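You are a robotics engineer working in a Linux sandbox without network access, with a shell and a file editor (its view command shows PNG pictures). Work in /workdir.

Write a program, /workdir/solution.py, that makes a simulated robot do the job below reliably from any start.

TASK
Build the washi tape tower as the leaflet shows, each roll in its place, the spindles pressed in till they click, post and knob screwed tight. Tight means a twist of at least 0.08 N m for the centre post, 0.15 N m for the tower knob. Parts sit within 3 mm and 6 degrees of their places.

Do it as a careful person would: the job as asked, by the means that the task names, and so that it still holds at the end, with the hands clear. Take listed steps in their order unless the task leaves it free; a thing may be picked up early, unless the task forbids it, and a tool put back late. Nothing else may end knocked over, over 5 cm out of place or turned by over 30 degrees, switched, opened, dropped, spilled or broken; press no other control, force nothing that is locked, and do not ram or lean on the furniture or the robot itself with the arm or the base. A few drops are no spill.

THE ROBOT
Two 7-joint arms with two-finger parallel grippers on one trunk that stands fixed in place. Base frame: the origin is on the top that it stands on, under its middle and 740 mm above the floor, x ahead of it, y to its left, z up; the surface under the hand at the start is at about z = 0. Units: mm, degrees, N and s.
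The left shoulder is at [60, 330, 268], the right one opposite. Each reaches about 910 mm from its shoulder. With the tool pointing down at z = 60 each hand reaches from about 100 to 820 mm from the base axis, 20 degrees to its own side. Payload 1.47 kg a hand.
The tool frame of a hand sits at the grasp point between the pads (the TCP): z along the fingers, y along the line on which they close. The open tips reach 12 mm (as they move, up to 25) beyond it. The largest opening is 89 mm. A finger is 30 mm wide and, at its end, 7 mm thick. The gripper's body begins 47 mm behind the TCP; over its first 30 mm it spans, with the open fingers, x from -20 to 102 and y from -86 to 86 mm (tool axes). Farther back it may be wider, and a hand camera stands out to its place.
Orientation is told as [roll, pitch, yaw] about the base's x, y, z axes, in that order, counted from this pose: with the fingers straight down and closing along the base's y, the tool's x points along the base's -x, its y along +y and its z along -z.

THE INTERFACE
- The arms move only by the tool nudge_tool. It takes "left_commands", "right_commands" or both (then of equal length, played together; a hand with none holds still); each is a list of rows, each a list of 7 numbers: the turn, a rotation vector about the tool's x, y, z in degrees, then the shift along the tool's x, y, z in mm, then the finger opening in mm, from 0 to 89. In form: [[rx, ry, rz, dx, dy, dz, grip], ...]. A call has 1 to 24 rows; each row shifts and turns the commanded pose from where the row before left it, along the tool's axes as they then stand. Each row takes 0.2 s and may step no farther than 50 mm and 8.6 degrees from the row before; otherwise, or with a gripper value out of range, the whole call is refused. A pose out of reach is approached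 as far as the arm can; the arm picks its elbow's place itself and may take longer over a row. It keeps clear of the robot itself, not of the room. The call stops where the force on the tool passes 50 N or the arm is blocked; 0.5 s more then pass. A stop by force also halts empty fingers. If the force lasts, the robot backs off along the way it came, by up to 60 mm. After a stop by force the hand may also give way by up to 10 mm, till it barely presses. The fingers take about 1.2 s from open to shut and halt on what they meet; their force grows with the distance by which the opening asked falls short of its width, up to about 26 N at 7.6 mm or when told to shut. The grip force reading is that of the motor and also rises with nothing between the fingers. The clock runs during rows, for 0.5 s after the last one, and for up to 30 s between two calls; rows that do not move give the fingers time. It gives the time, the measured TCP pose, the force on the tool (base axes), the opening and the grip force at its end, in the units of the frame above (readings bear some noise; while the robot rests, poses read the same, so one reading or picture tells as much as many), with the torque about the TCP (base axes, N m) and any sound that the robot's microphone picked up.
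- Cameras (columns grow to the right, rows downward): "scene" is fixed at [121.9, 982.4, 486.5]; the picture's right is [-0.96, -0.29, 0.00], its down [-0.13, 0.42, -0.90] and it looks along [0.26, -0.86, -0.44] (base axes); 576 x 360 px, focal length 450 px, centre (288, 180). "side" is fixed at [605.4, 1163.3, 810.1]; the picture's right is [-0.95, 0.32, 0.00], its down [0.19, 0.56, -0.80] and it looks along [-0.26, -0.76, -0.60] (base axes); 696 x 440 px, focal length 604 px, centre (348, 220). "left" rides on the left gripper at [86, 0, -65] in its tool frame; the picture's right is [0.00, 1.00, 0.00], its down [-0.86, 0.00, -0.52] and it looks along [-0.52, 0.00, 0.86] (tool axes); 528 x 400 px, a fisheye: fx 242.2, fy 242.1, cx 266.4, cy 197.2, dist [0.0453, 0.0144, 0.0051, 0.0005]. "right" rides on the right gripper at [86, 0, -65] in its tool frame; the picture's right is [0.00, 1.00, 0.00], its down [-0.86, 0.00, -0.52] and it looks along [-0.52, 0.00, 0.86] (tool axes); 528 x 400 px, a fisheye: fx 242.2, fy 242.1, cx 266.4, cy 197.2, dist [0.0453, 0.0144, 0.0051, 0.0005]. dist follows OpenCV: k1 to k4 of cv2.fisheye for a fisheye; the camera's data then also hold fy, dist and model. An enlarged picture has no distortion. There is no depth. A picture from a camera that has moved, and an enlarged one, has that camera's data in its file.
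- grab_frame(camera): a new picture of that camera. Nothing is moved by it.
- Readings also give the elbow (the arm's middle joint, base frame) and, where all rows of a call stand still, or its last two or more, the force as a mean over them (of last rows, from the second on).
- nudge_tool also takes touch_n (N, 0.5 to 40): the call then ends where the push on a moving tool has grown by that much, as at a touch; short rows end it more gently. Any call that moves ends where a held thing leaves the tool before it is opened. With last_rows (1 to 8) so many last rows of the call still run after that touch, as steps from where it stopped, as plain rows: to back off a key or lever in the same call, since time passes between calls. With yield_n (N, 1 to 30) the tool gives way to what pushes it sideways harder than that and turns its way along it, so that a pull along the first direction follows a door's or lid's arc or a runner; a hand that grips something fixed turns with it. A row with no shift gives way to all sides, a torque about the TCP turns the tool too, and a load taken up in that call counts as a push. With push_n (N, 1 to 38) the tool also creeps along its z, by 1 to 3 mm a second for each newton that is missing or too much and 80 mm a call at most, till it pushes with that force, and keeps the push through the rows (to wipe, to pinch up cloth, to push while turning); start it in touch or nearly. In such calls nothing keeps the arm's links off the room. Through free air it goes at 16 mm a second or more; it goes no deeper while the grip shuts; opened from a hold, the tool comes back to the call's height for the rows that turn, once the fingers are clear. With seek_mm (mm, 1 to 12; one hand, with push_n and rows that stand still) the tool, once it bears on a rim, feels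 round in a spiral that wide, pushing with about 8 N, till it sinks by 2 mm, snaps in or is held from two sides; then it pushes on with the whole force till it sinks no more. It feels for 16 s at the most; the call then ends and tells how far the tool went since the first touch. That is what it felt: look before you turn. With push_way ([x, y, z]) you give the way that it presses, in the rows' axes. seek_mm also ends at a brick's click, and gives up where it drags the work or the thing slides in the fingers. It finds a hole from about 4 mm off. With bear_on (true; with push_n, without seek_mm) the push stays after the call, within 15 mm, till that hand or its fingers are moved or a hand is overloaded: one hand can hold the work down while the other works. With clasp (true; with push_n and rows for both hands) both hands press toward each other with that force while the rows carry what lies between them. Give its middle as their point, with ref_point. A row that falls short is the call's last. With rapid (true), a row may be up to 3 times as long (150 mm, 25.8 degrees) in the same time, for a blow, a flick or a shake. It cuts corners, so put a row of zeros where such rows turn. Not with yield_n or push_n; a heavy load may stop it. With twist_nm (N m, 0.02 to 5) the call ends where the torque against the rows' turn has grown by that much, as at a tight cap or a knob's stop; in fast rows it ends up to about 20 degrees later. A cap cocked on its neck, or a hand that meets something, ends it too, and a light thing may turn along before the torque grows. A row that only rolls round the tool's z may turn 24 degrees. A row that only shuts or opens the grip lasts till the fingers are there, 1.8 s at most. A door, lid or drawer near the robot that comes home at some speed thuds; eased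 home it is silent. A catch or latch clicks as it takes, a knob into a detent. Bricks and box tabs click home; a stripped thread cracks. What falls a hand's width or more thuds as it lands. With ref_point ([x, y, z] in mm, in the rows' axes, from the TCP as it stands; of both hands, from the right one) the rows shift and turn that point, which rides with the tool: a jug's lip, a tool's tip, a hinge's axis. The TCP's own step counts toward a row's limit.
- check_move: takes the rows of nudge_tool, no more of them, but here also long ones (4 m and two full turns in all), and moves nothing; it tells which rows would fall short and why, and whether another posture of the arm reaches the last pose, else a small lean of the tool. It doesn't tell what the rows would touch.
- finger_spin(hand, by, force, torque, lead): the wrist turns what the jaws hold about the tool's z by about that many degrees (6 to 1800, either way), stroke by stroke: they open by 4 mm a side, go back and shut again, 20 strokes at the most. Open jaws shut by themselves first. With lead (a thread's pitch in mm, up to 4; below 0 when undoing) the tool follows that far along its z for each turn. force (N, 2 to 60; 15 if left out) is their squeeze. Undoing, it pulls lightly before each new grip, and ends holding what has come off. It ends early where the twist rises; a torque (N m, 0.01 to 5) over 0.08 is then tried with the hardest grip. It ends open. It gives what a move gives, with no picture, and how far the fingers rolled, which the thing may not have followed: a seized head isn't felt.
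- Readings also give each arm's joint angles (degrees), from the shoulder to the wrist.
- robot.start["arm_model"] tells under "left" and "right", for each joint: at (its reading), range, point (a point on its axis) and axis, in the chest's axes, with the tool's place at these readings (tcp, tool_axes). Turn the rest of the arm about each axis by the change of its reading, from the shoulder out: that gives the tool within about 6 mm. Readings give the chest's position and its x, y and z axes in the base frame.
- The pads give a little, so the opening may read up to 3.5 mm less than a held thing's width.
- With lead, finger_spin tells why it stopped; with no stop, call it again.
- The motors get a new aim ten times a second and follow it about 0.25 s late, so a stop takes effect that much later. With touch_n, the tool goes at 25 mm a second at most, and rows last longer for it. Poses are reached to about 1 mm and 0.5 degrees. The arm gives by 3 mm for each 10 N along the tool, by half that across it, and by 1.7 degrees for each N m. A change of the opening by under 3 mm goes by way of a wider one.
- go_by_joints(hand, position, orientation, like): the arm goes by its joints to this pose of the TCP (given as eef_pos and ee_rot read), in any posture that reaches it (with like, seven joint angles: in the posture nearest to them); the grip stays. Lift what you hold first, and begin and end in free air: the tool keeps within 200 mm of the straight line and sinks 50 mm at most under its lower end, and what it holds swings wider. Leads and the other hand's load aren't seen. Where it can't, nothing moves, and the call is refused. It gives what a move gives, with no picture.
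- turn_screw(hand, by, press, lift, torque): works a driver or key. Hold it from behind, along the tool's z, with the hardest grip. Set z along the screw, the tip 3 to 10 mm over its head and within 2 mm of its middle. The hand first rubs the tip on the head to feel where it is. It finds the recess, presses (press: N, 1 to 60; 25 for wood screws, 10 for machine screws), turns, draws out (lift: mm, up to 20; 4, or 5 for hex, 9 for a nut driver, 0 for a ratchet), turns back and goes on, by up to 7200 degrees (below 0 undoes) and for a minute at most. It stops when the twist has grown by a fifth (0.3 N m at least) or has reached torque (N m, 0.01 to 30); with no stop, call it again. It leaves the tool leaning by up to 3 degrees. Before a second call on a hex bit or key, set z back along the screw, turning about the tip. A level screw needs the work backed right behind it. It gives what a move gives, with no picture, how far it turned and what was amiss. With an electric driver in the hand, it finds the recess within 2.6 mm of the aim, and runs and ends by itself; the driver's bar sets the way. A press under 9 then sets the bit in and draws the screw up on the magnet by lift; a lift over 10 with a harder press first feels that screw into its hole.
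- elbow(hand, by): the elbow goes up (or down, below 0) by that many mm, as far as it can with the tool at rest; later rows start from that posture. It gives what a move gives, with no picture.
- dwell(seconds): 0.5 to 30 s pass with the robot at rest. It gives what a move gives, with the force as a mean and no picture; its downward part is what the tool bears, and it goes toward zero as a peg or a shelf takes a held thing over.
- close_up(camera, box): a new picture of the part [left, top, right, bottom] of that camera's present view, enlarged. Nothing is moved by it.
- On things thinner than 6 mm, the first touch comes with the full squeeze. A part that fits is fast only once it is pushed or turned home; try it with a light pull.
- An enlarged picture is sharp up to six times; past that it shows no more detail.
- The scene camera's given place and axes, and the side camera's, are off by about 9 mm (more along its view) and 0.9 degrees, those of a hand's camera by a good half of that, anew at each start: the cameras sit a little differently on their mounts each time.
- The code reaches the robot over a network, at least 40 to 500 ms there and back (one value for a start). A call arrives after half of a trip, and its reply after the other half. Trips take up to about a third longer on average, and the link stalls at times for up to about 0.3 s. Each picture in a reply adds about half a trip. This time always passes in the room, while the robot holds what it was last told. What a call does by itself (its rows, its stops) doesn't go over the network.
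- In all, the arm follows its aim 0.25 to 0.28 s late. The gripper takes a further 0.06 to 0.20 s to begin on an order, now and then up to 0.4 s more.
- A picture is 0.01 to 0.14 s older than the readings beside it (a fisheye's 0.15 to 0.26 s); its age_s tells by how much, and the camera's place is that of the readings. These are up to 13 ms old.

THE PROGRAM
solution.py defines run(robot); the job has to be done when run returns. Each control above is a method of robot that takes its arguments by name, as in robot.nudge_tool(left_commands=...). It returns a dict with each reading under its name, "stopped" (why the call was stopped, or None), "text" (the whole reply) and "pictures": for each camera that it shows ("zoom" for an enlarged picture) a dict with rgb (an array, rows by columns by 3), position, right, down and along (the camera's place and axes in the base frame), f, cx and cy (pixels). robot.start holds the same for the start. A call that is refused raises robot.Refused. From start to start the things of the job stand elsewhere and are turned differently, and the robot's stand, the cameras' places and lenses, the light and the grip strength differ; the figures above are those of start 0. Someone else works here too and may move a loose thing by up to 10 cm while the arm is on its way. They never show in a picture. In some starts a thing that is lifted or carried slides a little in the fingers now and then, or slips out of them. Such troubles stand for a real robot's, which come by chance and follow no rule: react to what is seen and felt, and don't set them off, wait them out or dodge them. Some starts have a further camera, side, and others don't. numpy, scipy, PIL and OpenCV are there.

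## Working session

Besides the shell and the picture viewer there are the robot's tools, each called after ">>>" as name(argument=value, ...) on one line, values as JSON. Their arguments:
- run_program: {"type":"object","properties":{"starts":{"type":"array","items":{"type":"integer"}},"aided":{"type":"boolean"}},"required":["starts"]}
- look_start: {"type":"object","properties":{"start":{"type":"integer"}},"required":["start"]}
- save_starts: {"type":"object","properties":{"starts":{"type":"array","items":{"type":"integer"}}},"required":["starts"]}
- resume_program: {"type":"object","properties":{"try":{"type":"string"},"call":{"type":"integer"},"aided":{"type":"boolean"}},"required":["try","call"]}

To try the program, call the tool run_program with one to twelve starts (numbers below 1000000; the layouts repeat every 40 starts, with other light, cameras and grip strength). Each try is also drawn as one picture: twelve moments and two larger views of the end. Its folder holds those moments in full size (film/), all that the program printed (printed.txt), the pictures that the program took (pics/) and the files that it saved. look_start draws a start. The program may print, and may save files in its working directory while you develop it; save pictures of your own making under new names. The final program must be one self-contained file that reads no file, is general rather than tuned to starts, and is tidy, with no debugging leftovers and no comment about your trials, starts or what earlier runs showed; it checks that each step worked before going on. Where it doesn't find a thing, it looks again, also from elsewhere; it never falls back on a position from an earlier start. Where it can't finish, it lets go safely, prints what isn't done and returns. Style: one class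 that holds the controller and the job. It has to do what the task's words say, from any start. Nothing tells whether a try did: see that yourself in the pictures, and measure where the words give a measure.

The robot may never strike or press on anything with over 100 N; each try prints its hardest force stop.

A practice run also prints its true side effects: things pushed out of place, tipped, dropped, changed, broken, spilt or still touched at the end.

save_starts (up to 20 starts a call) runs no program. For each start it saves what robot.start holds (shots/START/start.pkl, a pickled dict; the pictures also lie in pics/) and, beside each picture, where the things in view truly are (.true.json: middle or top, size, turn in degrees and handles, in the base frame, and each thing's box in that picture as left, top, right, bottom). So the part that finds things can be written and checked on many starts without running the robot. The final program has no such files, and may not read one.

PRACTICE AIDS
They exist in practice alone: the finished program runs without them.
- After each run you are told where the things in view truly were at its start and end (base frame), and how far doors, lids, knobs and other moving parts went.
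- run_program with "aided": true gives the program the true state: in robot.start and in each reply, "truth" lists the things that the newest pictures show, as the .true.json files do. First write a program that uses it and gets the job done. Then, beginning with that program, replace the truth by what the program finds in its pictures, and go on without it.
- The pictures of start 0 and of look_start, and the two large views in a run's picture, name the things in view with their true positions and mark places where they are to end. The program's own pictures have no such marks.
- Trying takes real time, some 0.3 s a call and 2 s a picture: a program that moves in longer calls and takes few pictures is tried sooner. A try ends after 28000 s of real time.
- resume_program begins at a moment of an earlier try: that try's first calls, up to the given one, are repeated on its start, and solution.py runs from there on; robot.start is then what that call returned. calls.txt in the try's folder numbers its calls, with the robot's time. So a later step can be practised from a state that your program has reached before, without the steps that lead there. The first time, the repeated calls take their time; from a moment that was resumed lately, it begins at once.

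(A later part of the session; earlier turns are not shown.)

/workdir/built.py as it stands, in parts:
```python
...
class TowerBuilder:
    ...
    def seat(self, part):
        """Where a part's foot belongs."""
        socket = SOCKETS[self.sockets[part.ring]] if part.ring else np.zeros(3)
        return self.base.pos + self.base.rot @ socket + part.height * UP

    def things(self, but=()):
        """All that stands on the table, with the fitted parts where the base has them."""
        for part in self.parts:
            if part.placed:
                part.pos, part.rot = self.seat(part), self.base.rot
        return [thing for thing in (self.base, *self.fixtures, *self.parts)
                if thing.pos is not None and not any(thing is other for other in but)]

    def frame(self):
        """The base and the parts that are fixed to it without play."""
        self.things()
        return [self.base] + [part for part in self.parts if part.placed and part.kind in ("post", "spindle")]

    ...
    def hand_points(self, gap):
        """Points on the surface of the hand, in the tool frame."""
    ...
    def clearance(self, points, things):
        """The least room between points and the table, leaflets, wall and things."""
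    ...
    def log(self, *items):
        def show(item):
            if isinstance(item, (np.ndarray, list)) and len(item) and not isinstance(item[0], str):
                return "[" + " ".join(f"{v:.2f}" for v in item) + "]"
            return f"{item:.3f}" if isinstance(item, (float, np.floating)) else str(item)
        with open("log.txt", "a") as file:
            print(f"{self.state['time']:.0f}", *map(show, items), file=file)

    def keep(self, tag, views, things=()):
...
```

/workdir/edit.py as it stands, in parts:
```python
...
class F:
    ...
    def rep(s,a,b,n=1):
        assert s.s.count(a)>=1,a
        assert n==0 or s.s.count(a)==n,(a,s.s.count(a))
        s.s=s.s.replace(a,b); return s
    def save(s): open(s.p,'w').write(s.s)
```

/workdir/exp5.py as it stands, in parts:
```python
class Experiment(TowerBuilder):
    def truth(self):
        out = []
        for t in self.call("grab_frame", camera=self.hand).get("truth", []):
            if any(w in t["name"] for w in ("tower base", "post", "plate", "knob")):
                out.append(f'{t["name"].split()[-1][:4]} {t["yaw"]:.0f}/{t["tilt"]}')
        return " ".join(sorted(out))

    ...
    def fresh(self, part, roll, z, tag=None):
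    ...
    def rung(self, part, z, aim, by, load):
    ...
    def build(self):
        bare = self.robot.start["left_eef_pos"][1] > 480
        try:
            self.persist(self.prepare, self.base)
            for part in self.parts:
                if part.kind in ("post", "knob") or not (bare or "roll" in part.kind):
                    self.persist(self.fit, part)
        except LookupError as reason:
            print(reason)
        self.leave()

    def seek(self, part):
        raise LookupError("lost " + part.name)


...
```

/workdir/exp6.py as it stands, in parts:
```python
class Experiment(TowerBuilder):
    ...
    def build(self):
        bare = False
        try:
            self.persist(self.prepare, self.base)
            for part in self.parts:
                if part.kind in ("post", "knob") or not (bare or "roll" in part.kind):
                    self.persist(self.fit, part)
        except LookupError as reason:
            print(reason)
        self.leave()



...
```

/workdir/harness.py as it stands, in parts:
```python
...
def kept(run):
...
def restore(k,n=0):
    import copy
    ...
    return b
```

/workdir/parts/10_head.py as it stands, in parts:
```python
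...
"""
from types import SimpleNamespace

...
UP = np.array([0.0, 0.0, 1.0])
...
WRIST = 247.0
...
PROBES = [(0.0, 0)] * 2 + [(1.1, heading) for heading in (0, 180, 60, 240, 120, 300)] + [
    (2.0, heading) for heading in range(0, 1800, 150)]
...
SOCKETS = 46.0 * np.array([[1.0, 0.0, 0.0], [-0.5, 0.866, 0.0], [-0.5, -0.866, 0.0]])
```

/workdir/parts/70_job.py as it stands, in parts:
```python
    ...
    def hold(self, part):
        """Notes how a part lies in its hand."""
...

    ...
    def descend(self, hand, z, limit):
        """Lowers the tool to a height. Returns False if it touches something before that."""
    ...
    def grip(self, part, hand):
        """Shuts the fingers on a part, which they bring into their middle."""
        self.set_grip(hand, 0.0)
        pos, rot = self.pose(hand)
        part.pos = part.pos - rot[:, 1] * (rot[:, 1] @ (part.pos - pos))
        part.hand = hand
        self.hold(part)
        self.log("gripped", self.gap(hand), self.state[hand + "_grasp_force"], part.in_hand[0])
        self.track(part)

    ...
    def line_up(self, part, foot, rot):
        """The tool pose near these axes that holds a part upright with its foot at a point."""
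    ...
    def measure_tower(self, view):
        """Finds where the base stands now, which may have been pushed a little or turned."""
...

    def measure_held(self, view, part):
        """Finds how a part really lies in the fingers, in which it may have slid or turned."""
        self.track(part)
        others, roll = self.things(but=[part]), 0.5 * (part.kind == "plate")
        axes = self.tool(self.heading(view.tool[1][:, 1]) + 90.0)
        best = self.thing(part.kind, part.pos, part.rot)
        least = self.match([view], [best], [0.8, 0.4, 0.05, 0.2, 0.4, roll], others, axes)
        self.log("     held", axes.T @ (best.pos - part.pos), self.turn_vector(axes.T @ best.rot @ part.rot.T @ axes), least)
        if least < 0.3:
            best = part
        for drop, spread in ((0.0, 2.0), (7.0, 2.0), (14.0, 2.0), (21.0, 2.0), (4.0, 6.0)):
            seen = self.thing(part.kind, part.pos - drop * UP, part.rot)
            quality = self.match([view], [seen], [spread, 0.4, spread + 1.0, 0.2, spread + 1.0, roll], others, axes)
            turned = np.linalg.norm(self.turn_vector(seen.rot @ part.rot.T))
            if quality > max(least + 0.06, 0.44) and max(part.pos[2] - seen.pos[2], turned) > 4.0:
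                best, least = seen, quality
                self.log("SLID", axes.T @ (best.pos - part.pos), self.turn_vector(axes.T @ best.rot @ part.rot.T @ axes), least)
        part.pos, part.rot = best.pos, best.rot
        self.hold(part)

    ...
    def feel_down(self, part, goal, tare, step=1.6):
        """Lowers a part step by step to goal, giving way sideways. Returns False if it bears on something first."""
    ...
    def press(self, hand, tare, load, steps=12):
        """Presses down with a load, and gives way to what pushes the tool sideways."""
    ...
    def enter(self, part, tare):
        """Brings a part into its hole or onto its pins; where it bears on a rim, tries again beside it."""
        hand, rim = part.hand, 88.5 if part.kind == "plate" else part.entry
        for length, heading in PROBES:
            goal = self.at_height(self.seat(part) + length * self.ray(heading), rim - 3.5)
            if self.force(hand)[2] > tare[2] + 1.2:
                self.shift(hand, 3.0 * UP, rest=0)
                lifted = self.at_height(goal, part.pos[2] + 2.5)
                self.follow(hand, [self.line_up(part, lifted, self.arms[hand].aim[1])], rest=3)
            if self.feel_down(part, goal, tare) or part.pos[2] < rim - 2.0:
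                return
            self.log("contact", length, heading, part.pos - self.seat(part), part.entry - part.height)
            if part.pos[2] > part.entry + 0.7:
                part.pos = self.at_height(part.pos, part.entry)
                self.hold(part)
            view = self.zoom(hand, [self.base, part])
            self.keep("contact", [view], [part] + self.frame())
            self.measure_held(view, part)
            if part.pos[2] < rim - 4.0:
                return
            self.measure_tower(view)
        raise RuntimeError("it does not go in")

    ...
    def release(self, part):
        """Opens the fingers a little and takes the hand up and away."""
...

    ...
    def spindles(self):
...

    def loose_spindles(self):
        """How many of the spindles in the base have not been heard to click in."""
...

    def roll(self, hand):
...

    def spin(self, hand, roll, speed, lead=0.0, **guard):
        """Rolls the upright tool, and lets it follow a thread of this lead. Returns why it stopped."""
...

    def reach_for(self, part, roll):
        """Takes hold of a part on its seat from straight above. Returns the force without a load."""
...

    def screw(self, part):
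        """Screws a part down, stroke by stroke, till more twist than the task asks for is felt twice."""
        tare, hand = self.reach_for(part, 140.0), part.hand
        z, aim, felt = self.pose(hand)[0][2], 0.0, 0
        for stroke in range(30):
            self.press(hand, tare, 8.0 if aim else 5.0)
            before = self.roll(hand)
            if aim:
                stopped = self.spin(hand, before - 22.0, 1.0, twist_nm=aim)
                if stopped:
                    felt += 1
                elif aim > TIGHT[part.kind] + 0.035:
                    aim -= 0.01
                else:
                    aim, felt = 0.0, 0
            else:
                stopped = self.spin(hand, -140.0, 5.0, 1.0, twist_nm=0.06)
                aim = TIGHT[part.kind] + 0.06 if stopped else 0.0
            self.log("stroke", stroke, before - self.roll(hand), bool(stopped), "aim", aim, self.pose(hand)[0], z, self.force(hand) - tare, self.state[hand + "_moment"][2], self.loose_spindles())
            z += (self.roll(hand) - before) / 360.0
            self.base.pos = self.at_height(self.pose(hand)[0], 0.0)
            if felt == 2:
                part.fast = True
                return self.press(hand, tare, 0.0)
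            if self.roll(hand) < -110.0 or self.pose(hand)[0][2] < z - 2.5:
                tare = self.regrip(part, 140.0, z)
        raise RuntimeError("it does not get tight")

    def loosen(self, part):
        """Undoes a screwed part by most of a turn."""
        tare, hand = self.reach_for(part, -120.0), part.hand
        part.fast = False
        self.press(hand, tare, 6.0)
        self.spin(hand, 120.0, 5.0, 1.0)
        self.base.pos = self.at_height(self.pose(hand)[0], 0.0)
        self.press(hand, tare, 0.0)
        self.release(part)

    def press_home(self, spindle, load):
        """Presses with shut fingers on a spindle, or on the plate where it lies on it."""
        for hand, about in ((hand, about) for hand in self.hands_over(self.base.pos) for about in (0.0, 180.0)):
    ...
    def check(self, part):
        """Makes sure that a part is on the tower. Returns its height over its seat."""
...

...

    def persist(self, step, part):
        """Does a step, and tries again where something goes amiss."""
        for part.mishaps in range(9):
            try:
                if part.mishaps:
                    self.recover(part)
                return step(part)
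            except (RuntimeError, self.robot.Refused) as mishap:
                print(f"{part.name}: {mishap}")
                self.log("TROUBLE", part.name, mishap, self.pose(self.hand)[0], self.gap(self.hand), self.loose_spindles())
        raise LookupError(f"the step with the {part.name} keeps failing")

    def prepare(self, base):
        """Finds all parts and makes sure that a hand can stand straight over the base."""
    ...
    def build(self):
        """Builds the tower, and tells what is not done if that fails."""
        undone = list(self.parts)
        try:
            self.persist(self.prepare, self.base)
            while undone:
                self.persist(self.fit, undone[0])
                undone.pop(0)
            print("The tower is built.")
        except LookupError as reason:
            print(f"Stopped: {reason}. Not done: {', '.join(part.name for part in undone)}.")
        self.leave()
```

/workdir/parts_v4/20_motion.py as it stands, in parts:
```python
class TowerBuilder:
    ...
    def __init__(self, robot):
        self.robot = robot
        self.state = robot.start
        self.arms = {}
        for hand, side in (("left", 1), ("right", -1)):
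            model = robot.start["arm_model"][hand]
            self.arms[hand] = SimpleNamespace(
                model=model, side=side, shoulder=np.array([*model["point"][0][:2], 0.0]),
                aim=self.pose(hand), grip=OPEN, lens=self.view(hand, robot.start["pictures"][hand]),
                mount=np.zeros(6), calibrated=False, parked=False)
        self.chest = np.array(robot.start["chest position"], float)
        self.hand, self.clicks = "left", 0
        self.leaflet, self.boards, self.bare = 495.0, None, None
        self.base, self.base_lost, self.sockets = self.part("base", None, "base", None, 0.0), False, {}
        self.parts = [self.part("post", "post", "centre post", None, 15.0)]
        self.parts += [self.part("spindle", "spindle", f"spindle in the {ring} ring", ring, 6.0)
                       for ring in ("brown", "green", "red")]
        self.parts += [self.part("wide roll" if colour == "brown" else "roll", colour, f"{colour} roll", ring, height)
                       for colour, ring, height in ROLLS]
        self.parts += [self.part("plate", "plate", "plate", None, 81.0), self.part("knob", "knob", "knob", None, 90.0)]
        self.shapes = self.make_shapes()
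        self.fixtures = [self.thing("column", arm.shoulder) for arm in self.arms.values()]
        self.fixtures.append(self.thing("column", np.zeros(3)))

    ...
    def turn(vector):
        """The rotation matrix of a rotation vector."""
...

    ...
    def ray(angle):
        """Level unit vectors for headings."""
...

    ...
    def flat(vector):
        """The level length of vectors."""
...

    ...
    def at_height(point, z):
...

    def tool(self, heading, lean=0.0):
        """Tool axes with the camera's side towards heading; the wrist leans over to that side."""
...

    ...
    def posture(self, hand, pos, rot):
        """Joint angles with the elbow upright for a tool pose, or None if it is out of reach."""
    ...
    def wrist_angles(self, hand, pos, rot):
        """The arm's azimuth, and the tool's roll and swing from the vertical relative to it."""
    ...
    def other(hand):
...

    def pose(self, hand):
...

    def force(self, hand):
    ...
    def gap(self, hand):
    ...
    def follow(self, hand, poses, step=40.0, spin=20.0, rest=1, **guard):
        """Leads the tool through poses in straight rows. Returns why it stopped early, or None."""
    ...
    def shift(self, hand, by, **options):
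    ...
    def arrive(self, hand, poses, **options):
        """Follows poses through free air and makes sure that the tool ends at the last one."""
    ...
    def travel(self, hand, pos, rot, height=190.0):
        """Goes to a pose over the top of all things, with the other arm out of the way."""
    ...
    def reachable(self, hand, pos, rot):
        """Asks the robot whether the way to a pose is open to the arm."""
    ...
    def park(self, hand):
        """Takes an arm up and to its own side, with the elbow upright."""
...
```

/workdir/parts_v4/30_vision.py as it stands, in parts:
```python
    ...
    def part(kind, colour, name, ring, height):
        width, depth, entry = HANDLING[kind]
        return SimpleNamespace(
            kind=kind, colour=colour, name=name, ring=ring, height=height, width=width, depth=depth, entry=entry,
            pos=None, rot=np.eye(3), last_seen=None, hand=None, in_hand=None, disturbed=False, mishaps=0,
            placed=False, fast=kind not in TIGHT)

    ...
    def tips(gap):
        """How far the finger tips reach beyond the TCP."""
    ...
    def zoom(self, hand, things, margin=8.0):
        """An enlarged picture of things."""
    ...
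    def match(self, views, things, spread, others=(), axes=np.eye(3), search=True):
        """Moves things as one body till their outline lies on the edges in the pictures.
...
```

```bash
cd /workdir; cat > e1.py <<'E'
from edit import F
F('70_job.py').rep('''    def loosen(self, part):''','''    def steady(self, hand):
        """Holds the base down with the shut fingers of a hand, from the side and between two spindles."""
        options, shoulder = [], self.arms[hand].shoulder
        others, cloud = self.things(but=[self.base]), self.hand_points(0.0)
        for out in -SOCKETS @ self.base.rot.T / 46.0:
            for swing, lean, side in product((0.0, -20.0, 20.0), (55.0, 45.0), (90.0, -90.0)):
                rot = self.tool(self.heading(out) + swing, lean) @ self.turn(UP * side)
                pos = self.base.pos + 60.0 * out + 21.0 * UP - self.tips(0.0) * rot[:, 2]
                wrist = pos - WRIST * rot[:, 2]
                room = min(self.clearance(pos + cloud @ rot.T, others), 12.0)
                ease = min(self.flat(wrist - shoulder) - 230.0, 720.0 - self.flat(wrist - shoulder), 80.0)
                apart = self.flat(wrist - self.arms[self.other(hand)].shoulder)
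                if room > 3.0 and ease > 0.0 and abs(self.wrist_angles(hand, pos, rot)[1]) < 160.0:
                    options.append((room + 0.1 * ease + 0.03 * apart - 0.1 * abs(swing), pos, rot))
        for _, pos, rot in sorted(options, key=lambda option: -option[0])[:8]:
            if self.reachable(hand, pos + 10.0 * UP - 70.0 * rot[:, 2], rot):
                break
        else:
            raise RuntimeError("the other hand does not get at the base")
        self.arms[hand].grip = 0.0
        self.travel(hand, pos + 10.0 * UP - 70.0 * rot[:, 2], rot)
        self.arrive(hand, [(pos + 10.0 * UP, rot)], step=12.0, rest=3)
        tare = self.force(hand)
        self.descend(hand, pos[2] - 3.0, 3.0)
        self.press(hand, tare, 14.0)
        self.log("steady", hand, self.pose(hand)[0], pos, self.force(hand) - tare, len(options))
        self.arms[hand].parked = self.arms[hand].steadies = True

    def unhand(self):
        """Takes the hand that holds the base down off it."""
        for hand, arm in self.arms.items():
            if arm.steadies:
                pos, rot = arm.aim
                self.follow(hand, [(pos + 14.0 * UP, rot), (pos + 14.0 * UP - 80.0 * rot[:, 2], rot)], step=12.0)
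                arm.parked = arm.steadies = False

    def loosen(self, part):''').rep('''        hand, rim = part.hand, 88.5 if part.kind == "plate" else part.entry
        for length, heading in PROBES:
            goal = self.at_height(self.seat(part) + length * self.ray(heading), rim - 3.5)
            if self.force(hand)[2] > tare[2] + 1.2:
                self.shift(hand, 3.0 * UP, rest=0)
                lifted = self.at_height(goal, part.pos[2] + 2.5)
                self.follow(hand, [self.line_up(part, lifted, self.arms[hand].aim[1])], rest=3)
            if self.feel_down(part, goal, tare) or part.pos[2] < rim - 2.0:
                return
            self.log("contact", length, heading, part.pos - self.seat(part), part.entry - part.height)
            if part.pos[2] > part.entry + 0.7:
                part.pos = self.at_height(part.pos, part.entry)
                self.hold(part)
            view = self.zoom(hand, [self.base, part])
            self.keep("contact", [view], [part] + self.frame())
            self.measure_held(view, part)
            if part.pos[2] < rim - 4.0:
                return
            self.measure_tower(view)
''','''        hand, rim = part.hand, 88.5 if part.kind == "plate" else part.entry
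        for length, heading in PROBES:
            goal = self.at_height(self.seat(part) + length * self.ray(heading), rim - 3.5)
            if part.slid:
                goal = self.at_height(self.seat(part) + 5.0 * self.pose(hand)[1][:, 1], part.entry - 9.0)
            if part.slid or self.force(hand)[2] > tare[2] + 1.2:
                self.shift(hand, 3.0 * UP, rest=0)
                lifted = self.at_height(goal, part.pos[2] + 2.5)
                self.follow(hand, [self.line_up(part, lifted, self.arms[hand].aim[1])], rest=3)
            if (self.feel_down(part, goal, tare) or part.pos[2] < rim - 2.0) and not part.slid:
                return
            self.log("contact", length, heading, part.slid, part.pos - self.seat(part), part.entry - part.height)
            if part.slid or part.pos[2] > part.entry + 0.7:
                part.pos, part.slid = self.at_height(part.pos, part.entry), False
                self.hold(part)
            view = self.zoom(hand, [self.base, part])
            self.keep("contact", [view], [part] + self.frame())
            self.measure_held(view, part, False)
            self.measure_tower(view)
''').rep('def measure_held(self, view, part):','def measure_held(self, view, part, may_slide=True):').rep('''        least = self.match([view], [best], [0.8, 0.4, 0.05, 0.2, 0.4, roll], others, axes)
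''','''        least = self.match([view], [best], [0.8 if may_slide else 1.5, 0.4, 0.05, 0.2, 0.4 if may_slide else 0.8, roll], others, axes)
''').rep('''(21.0, 2.0), (4.0, 6.0)):''','''(21.0, 2.0), (4.0, 6.0)) if may_slide else ():''').rep('''                best, least = seen, quality
''','''                best, least, part.slid = seen, quality, True
''').rep('''        part.hand = hand
        self.hold(part)
''','''        part.hand, part.slid = hand, False
        self.hold(part)
''').save()
F('30_vision.py').rep('placed=False, fast','slid=False, placed=False, fast').save()
F('20_motion.py').rep('calibrated=False, parked=False)','calibrated=False, parked=False, steadies=False)').save()
F('10_head.py').rep('from types import','from itertools import product\nfrom types import').save()
s=open('exp5.py').read()
a=s.index('    def screw(self'); b=s.index('    def persist(')
s=s[:a]+'''    def screw(self, part):
        tare, hand = self.reach_for(part, 140.0), part.hand
        z = self.pose(hand)[0][2]
        for stroke in range(14):
            self.press(hand, tare, 5.0)
            before = self.roll(hand)
            stopped = self.spin(hand, -140.0, 5.0 if stroke >= (5 if part.kind == "post" else 7) else 20.0, 1.0, twist_nm=0.06)
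            self.log("stroke", stroke, before - self.roll(hand), bool(stopped), self.pose(hand)[0], z, self.force(hand) - tare, self.state[hand + "_moment"][2], self.loose_spindles(), self.truth())
            z += (self.roll(hand) - before) / 360.0
            self.base.pos = self.at_height(self.pose(hand)[0], 0.0)
            if stopped and self.rung(part, z, 0.08, -18.0, 6.0):
                break
            tare, _ = self.fresh(part, 140.0, z)
        else:
            raise LookupError("never tight")
        if part.kind == "post":
            for aim in (0.13, 0.19, 0.19, 0.19) if self.robot.start["left_eef_pos"][1] < 480 else (0.12,):
                self.rung(part, z, aim, -24.0, 6.0)
            part.fast = True
            return
        self.release(part)
        self.check(part)
        self.steady(self.other(hand))
        tare = self.reach_for(part, 60.0)
        if part.hand != hand:
            raise LookupError("other hand")
        z = self.pose(hand)[0][2]
        for load in (0.0, 8.0):
            self.log("LOAD", load, self.force(self.other(hand)))
            for aim in (0.11, 0.14, 0.17, 0.19, 0.21, 0.23, 0.25):
                self.rung(part, z, aim, -18.0, load)
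            self.fresh(part, 60.0, z, "rung end")
            if self.loose_spindles():
                break
            self.press(hand, tare, 0.0)
            self.spin(hand, 100.0, 1.0)
            self.log("UNDONE", self.loose_spindles(), self.truth())
        self.release(part)
        self.unhand()
        self.park(self.other(hand))
        self.log("END", self.loose_spindles(), self.truth())
        raise LookupError("done")

    def hands_over(self, point, nearest=208.0):
        return [hand for hand in super().hands_over(point, nearest) if not self.arms[hand].steadies]

    def survey(self):
        if self.bare is not None:
            raise LookupError("no second survey")
        super().survey()

'''+s[b:]
s=s.replace('bare = self.robot.start["left_eef_pos"][1] > 480','bare = False').replace('''    def seek(self, part):
        raise LookupError("lost " + part.name)
''','').replace('''        try:
            self.persist(self.prepare''','''        try:
            self.persist(self.prepare''').replace('''                self.log("TROUBLE", part.name, mishap, self.pose(self.hand)[0], self.gap(self.hand), self.loose_spindles())
''','''                self.log("TROUBLE", part.name, mishap, self.pose(self.hand)[0], self.gap(self.hand), self.loose_spindles())
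                if any(arm.steadies for arm in self.arms.values()):
                    raise LookupError("trouble while steadying")
''')
open('exp7.py','w').write(s)
E
PYTHONPATH=. python3 e1.py; python3 mk.py exp7.py
cat > t13.py <<'E'
from harness import *
import itertools
for run,n in (('023_start6',6),('023_start10',10),('021_start12',12),('017_start2',2)):
    K=kept(run); k=[k for k in K if k['tag']=='inspect'][-1]
    try: b=restore(k,n)
    except Exception as e: print(e); continue
    from built import *
    self=b
    for hand in ('left','right'):
        options, shoulder = [], self.arms[hand].shoulder
        others, cloud = self.things(but=[self.base]), self.hand_points(0.0)
        for out in -SOCKETS @ self.base.rot.T / 46.0:
            for swing, lean, side in product((0.0, -20.0, 20.0), (55.0, 45.0), (90.0, -90.0)):
                rot = self.tool(self.heading(out) + swing, lean) @ self.turn(UP * side)
                pos = self.base.pos + 60.0 * out + 21.0 * UP - self.tips(0.0) * rot[:, 2]
                wrist = pos - WRIST * rot[:, 2]
                room = min(self.clearance(pos + cloud @ rot.T, others), 12.0)
                ease = min(self.flat(wrist - shoulder) - 230.0, 720.0 - self.flat(wrist - shoulder), 80.0)
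                apart = self.flat(wrist - self.arms[self.other(hand)].shoulder)
                if room > 3.0 and ease > 0.0 and abs(self.wrist_angles(hand, pos, rot)[1]) < 160.0:
                    j=self.posture(hand,pos,rot)
                    options.append((round(room + 0.1 * ease + 0.03 * apart - 0.1 * abs(swing),1), round(self.heading(out)),swing,lean,side,round(room),wrist.round(),None if j is None else j.round()))
        print(run,hand,self.base.pos.round(),len(options))
        for o in sorted(options,key=lambda o:-o[0])[:3]: print('   ',*o)
E
python3 t13.py; python3 -c "
import pickle
for n in (6,9,10,12): print(n,pickle.load(open(f'/workdir/shots/{n}/start.pkl','rb'))['left_eef_pos'])"
```

```text
90894
6 [400.3, 232.5, 290.7]
9 [68.5, 730.3, 348.0]
10 [385.0, 495.6, 319.9]
12 [438.3, 467.3, 274.9]Traceback (most recent call last):
  File "/workdir/t13.py", line 17, in <module>
    room = min(self.clearance(pos + cloud @ rot.T, others), 12.0)
               ~~~~~~~~~~~~~~^^^^^^^^^^^^^^^^^^^^^^^^^^^^^
  File "/workdir/built.py", line 899, in clearance
    room = min((np.interp(y, MAP_Y, self.boards) + 0.55 * z - x).min() - 4.0, self.leaflet + 185.0 - x.max())
                ~~~~~~~~~^^^^^^^^^^^^^^^^^^^^^^^
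    return interp_func(x, xp, fp, left, right)
ValueError: object of too small depth for desired array
```

```bash
cd /workdir && ls && wc -l parts/* && cat exp7.py
```

```text
built.py
cal0.py
cal_start0.pkl
e1.py
edit.py
exp1.py
exp2.py
exp3.py
exp4.py
exp5.py
exp6.py
exp7.py
exp_survey.py
harness.py
kin.py
lib0.py
meas.py
meas2.py
meas3.py
meas4.py
mk.py
parts
parts_v1
parts_v2
parts_v3
parts_v4
pics
runs
shots
show.py
solution.py
start0
stats.py
t1.py
t10.py
t11.py
t12.py
t13.py
t2.py
t3.py
t4.py
t5.py
t6.py
t7.py
t8.py
t9.py
v
   79 parts/10_head.py
  269 parts/20_motion.py
  237 parts/30_vision.py
  105 parts/40_scan.py
  194 parts/50_survey.py
  133 parts/60_plan.py
  563 parts/70_job.py
   24 parts/90_debug.py
 1604 total
class Experiment(TowerBuilder):
    def truth(self):
        out = []
        for t in self.call("grab_frame", camera=self.hand).get("truth", []):
            if any(w in t["name"] for w in ("tower base", "post", "plate", "knob")):
                out.append(f'{t["name"].split()[-1][:4]} {t["yaw"]:.0f}/{t["tilt"]}')
        return " ".join(sorted(out))

    def twist(self, hand, n=3):
        return np.mean([self.call("nudge_tool", **{hand + "_commands": [[0.0] * 6 + [self.arms[hand].grip]]})[hand + "_moment"][2] for _ in range(n)])

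    def fresh(self, part, roll, z, tag=None):
        hand = part.hand
        self.follow(hand, [(self.pose(hand)[0], self.arms[hand].aim[1])], rest=0)
        self.set_grip(hand, part.width + 9.0)
        self.spin(hand, roll, 20.0)
        self.shift(hand, (z - self.pose(hand)[0][2]) * UP, rest=3)
        tare = self.force(hand)
        zero = 0.0
        if tag:
            zero = self.twist(hand, 4)
            if part.kind == "knob":
                knob = self.thing("knob", self.at_height(self.base.pos, z - 36.0))
                self.keep(tag, [self.zoom(hand, [knob], 4.0)], [knob])
        self.set_grip(hand, 0.0)
        self.follow(hand, [], rest=3)
        return tare, zero

    def rung(self, part, z, aim, by, load):
        hand = part.hand
        tare, zero = self.fresh(part, 60.0, z, f"rung {aim}")
        self.press(hand, tare, load, 6)
        before, z0 = self.heading(self.pose(hand)[1][:, 0]), self.pose(hand)[0][2]
        stopped = self.spin(hand, self.roll(hand) + by, abs(by) / 23.9, twist_nm=aim)
        now = self.state[hand + "_moment"][2] - zero
        self.log("RUNG", part.kind, aim, "stopped", bool(stopped), "turned", self.wrap(self.heading(self.pose(hand)[1][:, 0]) - before),
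                 "moment", now, self.twist(hand) - zero, self.force(hand) - tare, "dz", self.pose(hand)[0][2] - z0, "loose", self.loose_spindles(), self.truth())
        return stopped

    def screw(self, part):
        tare, hand = self.reach_for(part, 140.0), part.hand
        z = self.pose(hand)[0][2]
        for stroke in range(14):
            self.press(hand, tare, 5.0)
            before = self.roll(hand)
            stopped = self.spin(hand, -140.0, 5.0 if stroke >= (5 if part.kind == "post" else 7) else 20.0, 1.0, twist_nm=0.06)
            self.log("stroke", stroke, before - self.roll(hand), bool(stopped), self.pose(hand)[0], z, self.force(hand) - tare, self.state[hand + "_moment"][2], self.loose_spindles(), self.truth())
            z += (self.roll(hand) - before) / 360.0
            self.base.pos = self.at_height(self.pose(hand)[0], 0.0)
            if stopped and self.rung(part, z, 0.08, -18.0, 6.0):
                break
            tare, _ = self.fresh(part, 140.0, z)
        else:
            raise LookupError("never tight")
        if part.kind == "post":
            for aim in (0.13, 0.19, 0.19, 0.19) if self.robot.start["left_eef_pos"][1] < 480 else (0.12,):
                self.rung(part, z, aim, -24.0, 6.0)
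            part.fast = True
            return
        self.release(part)
        self.check(part)
        self.steady(self.other(hand))
        tare = self.reach_for(part, 60.0)
        if part.hand != hand:
            raise LookupError("other hand")
        z = self.pose(hand)[0][2]
        for load in (0.0, 8.0):
            self.log("LOAD", load, self.force(self.other(hand)))
            for aim in (0.11, 0.14, 0.17, 0.19, 0.21, 0.23, 0.25):
                self.rung(part, z, aim, -18.0, load)
            self.fresh(part, 60.0, z, "rung end")
            if self.loose_spindles():
                break
            self.press(hand, tare, 0.0)
            self.spin(hand, 100.0, 1.0)
            self.log("UNDONE", self.loose_spindles(), self.truth())
        self.release(part)
        self.unhand()
        self.park(self.other(hand))
        self.log("END", self.loose_spindles(), self.truth())
        raise LookupError("done")

    def hands_over(self, point, nearest=208.0):
        return [hand for hand in super().hands_over(point, nearest) if not self.arms[hand].steadies]

    def survey(self):
        if self.bare is not None:
            raise LookupError("no second survey")
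        super().survey()

    def persist(self, step, part):
        for part.mishaps in range(3):
            try:
                if part.mishaps:
                    self.recover(part)
                return step(part)
            except (RuntimeError, self.robot.Refused) as mishap:
                print(f"{part.name}: {mishap}")
                self.log("TROUBLE", part.name, mishap, self.pose(self.hand)[0], self.gap(self.hand), self.loose_spindles())
                if any(arm.steadies for arm in self.arms.values()):
                    raise LookupError("trouble while steadying")
        raise LookupError(f"the step with the {part.name} keeps failing")

    def build(self):
        bare = False
        try:
            self.persist(self.prepare, self.base)
            for part in self.parts:
                if part.kind in ("post", "knob") or not (bare or "roll" in part.kind):
                    self.persist(self.fit, part)
        except LookupError as reason:
            print(reason)
        self.leave()



def run(robot):
    Experiment(robot).build()
```

```bash
cd /workdir && cat parts/10_head.py parts/20_motion.py
```

```text
"""Builds the washi tape tower of the leaflet.

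The hand cameras are calibrated on the coloured rings of the base. Every part is then found
by matching its outline to the pictures, measured again in the fingers, and set in by touch.
Lengths are in mm and angles in degrees, in the robot's base frame unless told otherwise.
"""
from itertools import product
from types import SimpleNamespace

import cv2
import numpy as np
from scipy.ndimage import median_filter, minimum_filter1d
from scipy.spatial.transform import Rotation

UP = np.array([0.0, 0.0, 1.0])
TOOL_DOWN = np.diag([-1.0, 1.0, -1.0])
CAMERA_AT = np.array([86.0, 0.0, -65.0])
CAMERA_AXES = np.array([[0.0, 1.0, 0.0], [-0.856, 0.0, -0.517], [-0.517, 0.0, 0.856]]).T
LYING = np.array([[0.0, 0.0, 1.0], [0.0, 1.0, 0.0], [-1.0, 0.0, 0.0]])
WRIST = 247.0
OPEN = 89.0
IN_HOLDER = 4.0

# The map of the table: its cell size and the x and y of its cells.
CELL = 2.0
MAP_X, MAP_Y = np.arange(-40.0, 760.0, CELL), np.arange(-640.0, 1000.0, CELL)

# The leaflet's rolls in its order: colour, ring and the height of the roll's foot.
ROLLS = [
    ("brown", "brown", 15), ("green", "green", 15), ("red", "red", 15),
    ("cream", "brown", 45), ("teal", "green", 30), ("orange", "red", 30),
    ("black", "brown", 60), ("blue", "green", 45), ("yellow", "red", 45),
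    ("purple", "green", 60), ("pink", "red", 60),
]

# Colours against the table, as logarithms: brightness, red to green, yellow to blue.
COLOURS = {
    "red": (-0.36, 0.42, 0.11), "orange": (-0.18, 0.20, 0.33), "yellow": (-0.04, -0.03, 0.32),
    "pink": (0.07, 0.13, -0.21), "green": (-0.30, -0.32, -0.02), "teal": (-0.22, -0.47, -0.40),
    "blue": (-0.27, -0.22, -0.60), "purple": (-0.20, 0.06, -0.49), "brown": (-0.41, 0.09, 0.03),
    "cream": (0.19, -0.11, -0.18), "black": (-0.60, -0.04, -0.14), "spindle": (-0.50, 0.10, 0.21),
    "post": (-0.46, 0.20, 0.55), "knob": (-0.62, 0.09, 0.03), "plate": (-0.42, 0.02, -0.13),
}

# For each kind of part: its width in the fingers, the height of the finger tips over its
# foot, and the height in the tower at which its foot meets the hole or pin that takes it.
HANDLING = {
    "post": (15.7, 33.0, 25.0), "spindle": (26.0, 45.0, 15.0), "roll": (42.0, 4.0, 89.0),
    "wide roll": (42.0, 12.0, 89.0), "plate": (30.0, 2.0, 99.0), "knob": (27.5, 11.0, 99.0),
    "base": (6.0, 17.0, 0.0),
}

# The leans of the hand that are tried for a part, in this order.
LEANS = (0.0, 15.0, -15.0, 25.0, -25.0, 33.0)
# The offsets, as length and heading, at which a part is tried on its hole one after the other.
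PROBES = [(0.0, 0)] * 2 + [(1.1, heading) for heading in (0, 180, 60, 240, 120, 300)] + [
    (2.0, heading) for heading in range(0, 1800, 150)]
# The twist in N m at which a part is tight.
TIGHT = {"post": 0.08, "knob": 0.15}

# The turned parts as (radius, height), from the foot up.
PROFILES = {
    "base": [(74, 0), (74, 15), (3, 15), (3, 25)],
    "post": [(7.85, 0), (7.85, 66), (3, 66), (3, 82.5), (2, 84)],
    "spindle": [(13, 0.5), (13, 72), (11.4, 75), (5, 75), (5, 81), (3.8, 83)],
    "roll": [(21, 0), (21, 15), (16.5, 15), (15, 15)],
    "wide roll": [(21, 0), (21, 30), (16.5, 30), (15, 30)],
    "knob": [(10.7, 0), (10.7, 9.5), (13.65, 13.6), (13.65, 25.5), (9.6, 29.1)],
}
# Circles on which a part shows its colour.
SKINS = {
    "post": [(7.85, 25), (7.85, 40), (7.85, 55)],
    "spindle": [(13, 25), (13, 45), (13, 65)],
    "roll": [(18.8, 0), (18.8, 15)],
    "wide roll": [(18.8, 0), (18.8, 30)],
    "knob": [(5, 29.1), (12, 27), (13.7, 19)],
}
RING_CIRCLES = [(24.9, 15.45), (16.5, 15.45), (13.3, 15.0)]
SOCKETS = 46.0 * np.array([[1.0, 0.0, 0.0], [-0.5, 0.866, 0.0], [-0.5, -0.866, 0.0]])


class TowerBuilder:
    """The controller of the two arms and the job that they do."""

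    def __init__(self, robot):
        self.robot = robot
        self.state = robot.start
        self.arms = {}
        for hand, side in (("left", 1), ("right", -1)):
            model = robot.start["arm_model"][hand]
            self.arms[hand] = SimpleNamespace(
                model=model, side=side, shoulder=np.array([*model["point"][0][:2], 0.0]),
                aim=self.pose(hand), grip=OPEN, lens=self.view(hand, robot.start["pictures"][hand]),
                mount=np.zeros(6), calibrated=False, parked=False, steadies=False)
        self.chest = np.array(robot.start["chest position"], float)
        self.hand, self.clicks = "left", 0
        self.leaflet, self.boards, self.bare = 495.0, None, None
        self.base, self.base_lost, self.sockets = self.part("base", None, "base", None, 0.0), False, {}
        self.parts = [self.part("post", "post", "centre post", None, 15.0)]
        self.parts += [self.part("spindle", "spindle", f"spindle in the {ring} ring", ring, 6.0)
                       for ring in ("brown", "green", "red")]
        self.parts += [self.part("wide roll" if colour == "brown" else "roll", colour, f"{colour} roll", ring, height)
                       for colour, ring, height in ROLLS]
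        self.parts += [self.part("plate", "plate", "plate", None, 81.0), self.part("knob", "knob", "knob", None, 90.0)]
        self.shapes = self.make_shapes()
        self.fixtures = [self.thing("column", arm.shoulder) for arm in self.arms.values()]
        self.fixtures.append(self.thing("column", np.zeros(3)))

    # ------------------------------------------------------------------ geometry

    @staticmethod
    def turn(vector):
        """The rotation matrix of a rotation vector."""
        return cv2.Rodrigues(np.radians(np.asarray(vector, float)))[0]

    @staticmethod
    def turn_vector(matrix):
        return Rotation.from_matrix(matrix).as_rotvec(degrees=True)

    @staticmethod
    def ray(angle):
        """Level unit vectors for headings."""
        angle = np.radians(angle)
        return np.stack([np.cos(angle), np.sin(angle), np.zeros_like(angle)], -1)

    @staticmethod
    def heading(vector):
        return np.degrees(np.arctan2(vector[1], vector[0]))

    @staticmethod
    def wrap(angle):
        return (angle + 180.0) % 360.0 - 180.0

    @staticmethod
    def flat(vector):
        """The level length of vectors."""
        return np.linalg.norm(np.asarray(vector)[..., :2], axis=-1)

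    @staticmethod
    def at_height(point, z):
        return np.array([point[0], point[1], z], float)

    def tool(self, heading, lean=0.0):
        """Tool axes with the camera's side towards heading; the wrist leans over to that side."""
        return self.turn(UP * (heading + 180.0)) @ TOOL_DOWN @ self.turn([0.0, -lean, 0.0])

    # ------------------------------------------------------------------ arm model

    def forward(self, hand, joints):
        """The tool's pose and the joints' axes and points at these joint angles."""
        model = self.arms[hand].model
        rot, shift, axes, points = np.eye(3), self.chest, [], []
        for axis, point, angle in zip(model["axis"], model["point"], joints - model["at"]):
            axes.append(rot @ axis)
            points.append(rot @ point + shift)
            step = self.turn(np.array(axis) * angle)
            shift, rot = shift + rot @ (point - step @ point), rot @ step
        return (rot @ model["tcp"] + shift, rot @ np.array(model["tool_axes"]).T,
                np.array(axes), np.array(points))

    def posture(self, hand, pos, rot):
        """Joint angles with the elbow upright for a tool pose, or None if it is out of reach."""
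        arm = self.arms[hand]
        low, high = np.array(arm.model["range"]).T + np.array([[4.0], [-4.0]])
        azimuth, roll, _ = self.wrist_angles(hand, pos, rot)
        joints = np.array([-arm.side * azimuth, 0.0, 0.0, 130.0, 0.0, 50.0, arm.side * roll])
        for _ in range(25):
            now, now_rot, axes, points = self.forward(hand, joints)
            error = np.r_[pos - now, 3.5 * self.turn_vector(rot @ now_rot.T)]
            if np.linalg.norm(error) < 1.0:
                return joints
            jacobian = np.vstack([np.cross(axes, now - points).T, 200.0 * axes.T])
            jacobian[:, 2] = 0.0
            step = jacobian.T @ np.linalg.solve(jacobian @ jacobian.T + 50.0 * np.eye(6), error)
            joints = np.clip(joints + np.clip(np.degrees(step), -25.0, 25.0), low, high)
        return None

    def wrist_angles(self, hand, pos, rot):
        """The arm's azimuth, and the tool's roll and swing from the vertical relative to it."""
        azimuth = self.heading(pos - WRIST * rot[:, 2] - self.arms[hand].shoulder)
        swing = np.cross(-UP, rot[:, 2])
        angle = np.degrees(np.arctan2(np.linalg.norm(swing), -rot[2, 2]))
        swing *= angle / max(np.linalg.norm(swing), 1e-9)
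        roll = self.wrap(self.heading(self.turn(-swing) @ rot[:, 0]) - azimuth)
        return azimuth, roll, swing

    # ------------------------------------------------------------------ motion

    @staticmethod
    def other(hand):
        return "right" if hand == "left" else "left"

    def pose(self, hand):
        rot = Rotation.from_euler("xyz", self.state[hand + "_ee_rot"], degrees=True).as_matrix()
        return np.array(self.state[hand + "_eef_pos"], float), rot @ TOOL_DOWN

    def force(self, hand):
        return np.array(self.state.get(hand + "_mean force", self.state[hand + "_force"]), float)

    def gap(self, hand):
        return self.state[hand + "_finger_gap"]

    def call(self, control, **options):
        """Uses a control of the robot, notes its readings and counts the spindles that click in or pop out."""
        reply = getattr(self.robot, control)(**options)
        if "left_eef_pos" in reply:
            self.state = reply
        sounds = str(reply.get("heard", ""))
        if sounds: self.log("HEARD", control, sounds)
        self.clicks += sounds.count("snap") + sounds.count("click") - sounds.count("pop")
        return reply

    def follow(self, hand, poses, step=40.0, spin=20.0, rest=1, **guard):
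        """Leads the tool through poses in straight rows. Returns why it stopped early, or None."""
        arm = self.arms[hand]
        rows, ends = [], []
        pos, rot = arm.aim
        for next_pos, next_rot in poses:
            turn = self.turn_vector(rot.T @ next_rot)
            rolls = np.linalg.norm(turn[:2]) < 1e-3 and np.linalg.norm(next_pos - pos) < 1e-3
            count = max(np.linalg.norm(next_pos - pos) / step,
                        np.linalg.norm(turn) / (spin if rolls else min(spin, 8.4)), 1e-6)
            count = int(np.ceil(count - 1e-9))
            shift = (next_pos - pos) / count
            for _ in range(count):
                rows.append([*(turn / count), *(rot.T @ shift), arm.grip])
                pos, rot = pos + shift, rot @ self.turn(turn / count)
                ends.append((pos, rot))
        rows += [[0.0] * 6 + [arm.grip]] * rest
        ends += [(pos, rot)] * rest
        for first in range(0, len(rows), 24):
            batch = [[float(value) for value in row] for row in rows[first:first + 24]]
            stopped = self.call("nudge_tool", **{hand + "_commands": batch}, **guard)["stopped"]
            if stopped:
                now, now_rot = self.pose(hand)
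                arm.aim = (now, arm.aim[1] if np.allclose(arm.aim[1], rot) else now_rot)
                return stopped
            arm.aim = ends[first + len(batch) - 1]
        return None

    def shift(self, hand, by, **options):
        pos, rot = self.arms[hand].aim
        return self.follow(hand, [(pos + by, rot)], **options)

    def arrive(self, hand, poses, **options):
        """Follows poses through free air and makes sure that the tool ends at the last one."""
        pos, rot = poses[-1]
        for _ in range(4):
            stopped = self.follow(hand, poses, **options)
            if stopped:
                raise RuntimeError(f"the {hand} arm was stopped: {stopped}")
            now, now_rot = self.pose(hand)
            miss, skew = np.linalg.norm(now - pos), np.linalg.norm(self.turn_vector(now_rot.T @ rot))
            if miss < 2.0 and skew < 0.7:
                return
            self.arms[hand].aim, poses = (now, now_rot), [(pos, rot)]
            if miss > 25.0 or skew > 15.0:
                break
        raise RuntimeError(f"the {hand} arm does not reach {pos.round()}")

    def open_up(self, hand):
        """Makes sure that the fingers hold nothing, with little room taken."""
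        if self.arms[hand].grip == 0.0:
            self.set_grip(hand, min(self.gap(hand) + 10.0, OPEN))

    def set_grip(self, hand, opening):
        self.arms[hand].grip = float(opening)
        self.follow(hand, [], rest=2)

    def jump(self, hand, pos, rot):
        """Goes by the joints into the posture with the elbow upright."""
        like = self.posture(hand, pos, rot)
        angles = Rotation.from_matrix(rot @ TOOL_DOWN).as_euler("xyz", degrees=True)
        options = {} if like is None else {"like": like.tolist()}
        try:
            stopped = self.call("go_by_joints", hand=hand, position=pos.tolist(), orientation=angles.tolist(),
                                **options)["stopped"]
        except self.robot.Refused:
            return False
        self.arms[hand].aim = self.pose(hand) if stopped else (pos, rot)
        return not stopped

    def keep_back(self, pos, rot):
        """The nearest pose at which the hand and its load stay in front of the leaning leaflets."""
        corners = np.array([[112, 15, -65], [112, -15, -65], [-55, 0, -82], [0, 92, -44], [0, -92, -44],
                            [60, 0, 40], [-60, 0, 40], [0, 45, 70], [0, -45, 70], [0, 0, -WRIST]])
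        beyond = ((pos + corners @ rot.T) @ [1.0, 0.0, -0.55]).max() - self.leaflet + 15.0
        return pos - [max(beyond, pos[0] - self.leaflet - 30.0, 0.0), 0.0, 0.0], rot

    def route(self, hand, start, goal):
        """Poses from start to goal that sweep round the shoulder within the wrist's range."""
        shoulder = self.arms[hand].shoulder
        ends = []
        for pos, rot in (start, goal):
            _, roll, swing = self.wrist_angles(hand, pos, rot)
            ends.append(np.r_[self.heading(pos - shoulder), self.flat(pos - shoulder), pos[2], roll, swing])
        change = ends[1] - ends[0]
        turns = abs(change[0]) + abs(change[3]) + np.linalg.norm(change[4:])
        length = np.linalg.norm([np.radians(change[0]) * max(ends[0][1], ends[1][1]), *change[1:3]])
        count = int(max(length / 36.0, turns / 7.5)) + 1
        poses = []
        for share in np.arange(1, count) / count:
            azimuth, radius, z, roll, *swing = ends[0] + share * change
            radius = max(radius, min(300.0, radius + 4.0 * abs(change[0]) * share * (1 - share)))
            pos = self.at_height(shoulder + radius * self.ray(azimuth), z)
            swing = self.turn(swing)
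            azimuth = self.heading(pos + WRIST * swing @ UP - shoulder)
            poses.append(self.keep_back(pos, swing @ self.tool(azimuth + roll)))
        return poses + [goal]

    def way_to(self, hand, pos, rot, height):
        """Poses that rise, cross the table in front of the leaflets and come down at a pose."""
        ends = []
        for end_pos, end_rot in (self.arms[hand].aim, (pos, rot)):
            high = self.at_height(end_pos, max(end_pos[2], height))
            ends.append([(high, end_rot), self.keep_back(high, end_rot)])
        return ends[0] + self.route(hand, ends[0][1], ends[1][1]) + [ends[1][0], (pos, rot)]

    def travel(self, hand, pos, rot, height=190.0):
        """Goes to a pose over the top of all things, with the other arm out of the way."""
        self.park(self.other(hand))
        self.arms[hand].parked, self.hand = False, hand
        self.arrive(hand, self.way_to(hand, pos, rot, height))

    def reachable(self, hand, pos, rot):
        """Asks the robot whether the way to a pose is open to the arm."""
        self.park(self.other(hand))
        poses = self.way_to(hand, pos, rot, 190.0)
        poses = poses[:2] + poses[2:-3][::len(poses) // 19 + 1] + poses[-3:]
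        rows = [[*map(float, self.turn_vector(rot0.T @ rot1)), *map(float, rot0.T @ (pos1 - pos0)), 60.0]
                for (pos0, rot0), (pos1, rot1) in zip([self.arms[hand].aim] + poses, poses)]
        text = self.call("check_move", **{hand + "_commands": rows})["text"]
        if "every row is in reach" not in text: self.log("check", hand, pos, text[:300])
        return "every row is in reach" in text

    def park(self, hand):
        """Takes an arm up and to its own side, with the elbow upright."""
        arm = self.arms[hand]
        if arm.parked:
            return
        pos, rot = arm.aim
        near = arm.shoulder + 330.0 * self.ray(self.heading(pos - arm.shoulder)) + 330.0 * UP
        self.follow(hand, [(self.at_height(pos, max(pos[2], 260.0)), rot), (near, rot)])
        place = arm.shoulder + 320.0 * self.ray(50.0 * arm.side) + 330.0 * UP, self.tool(50.0 * arm.side)
        if not self.jump(hand, *place):
            self.arrive(hand, self.way_to(hand, *place, 330.0))
        arm.parked = True
```

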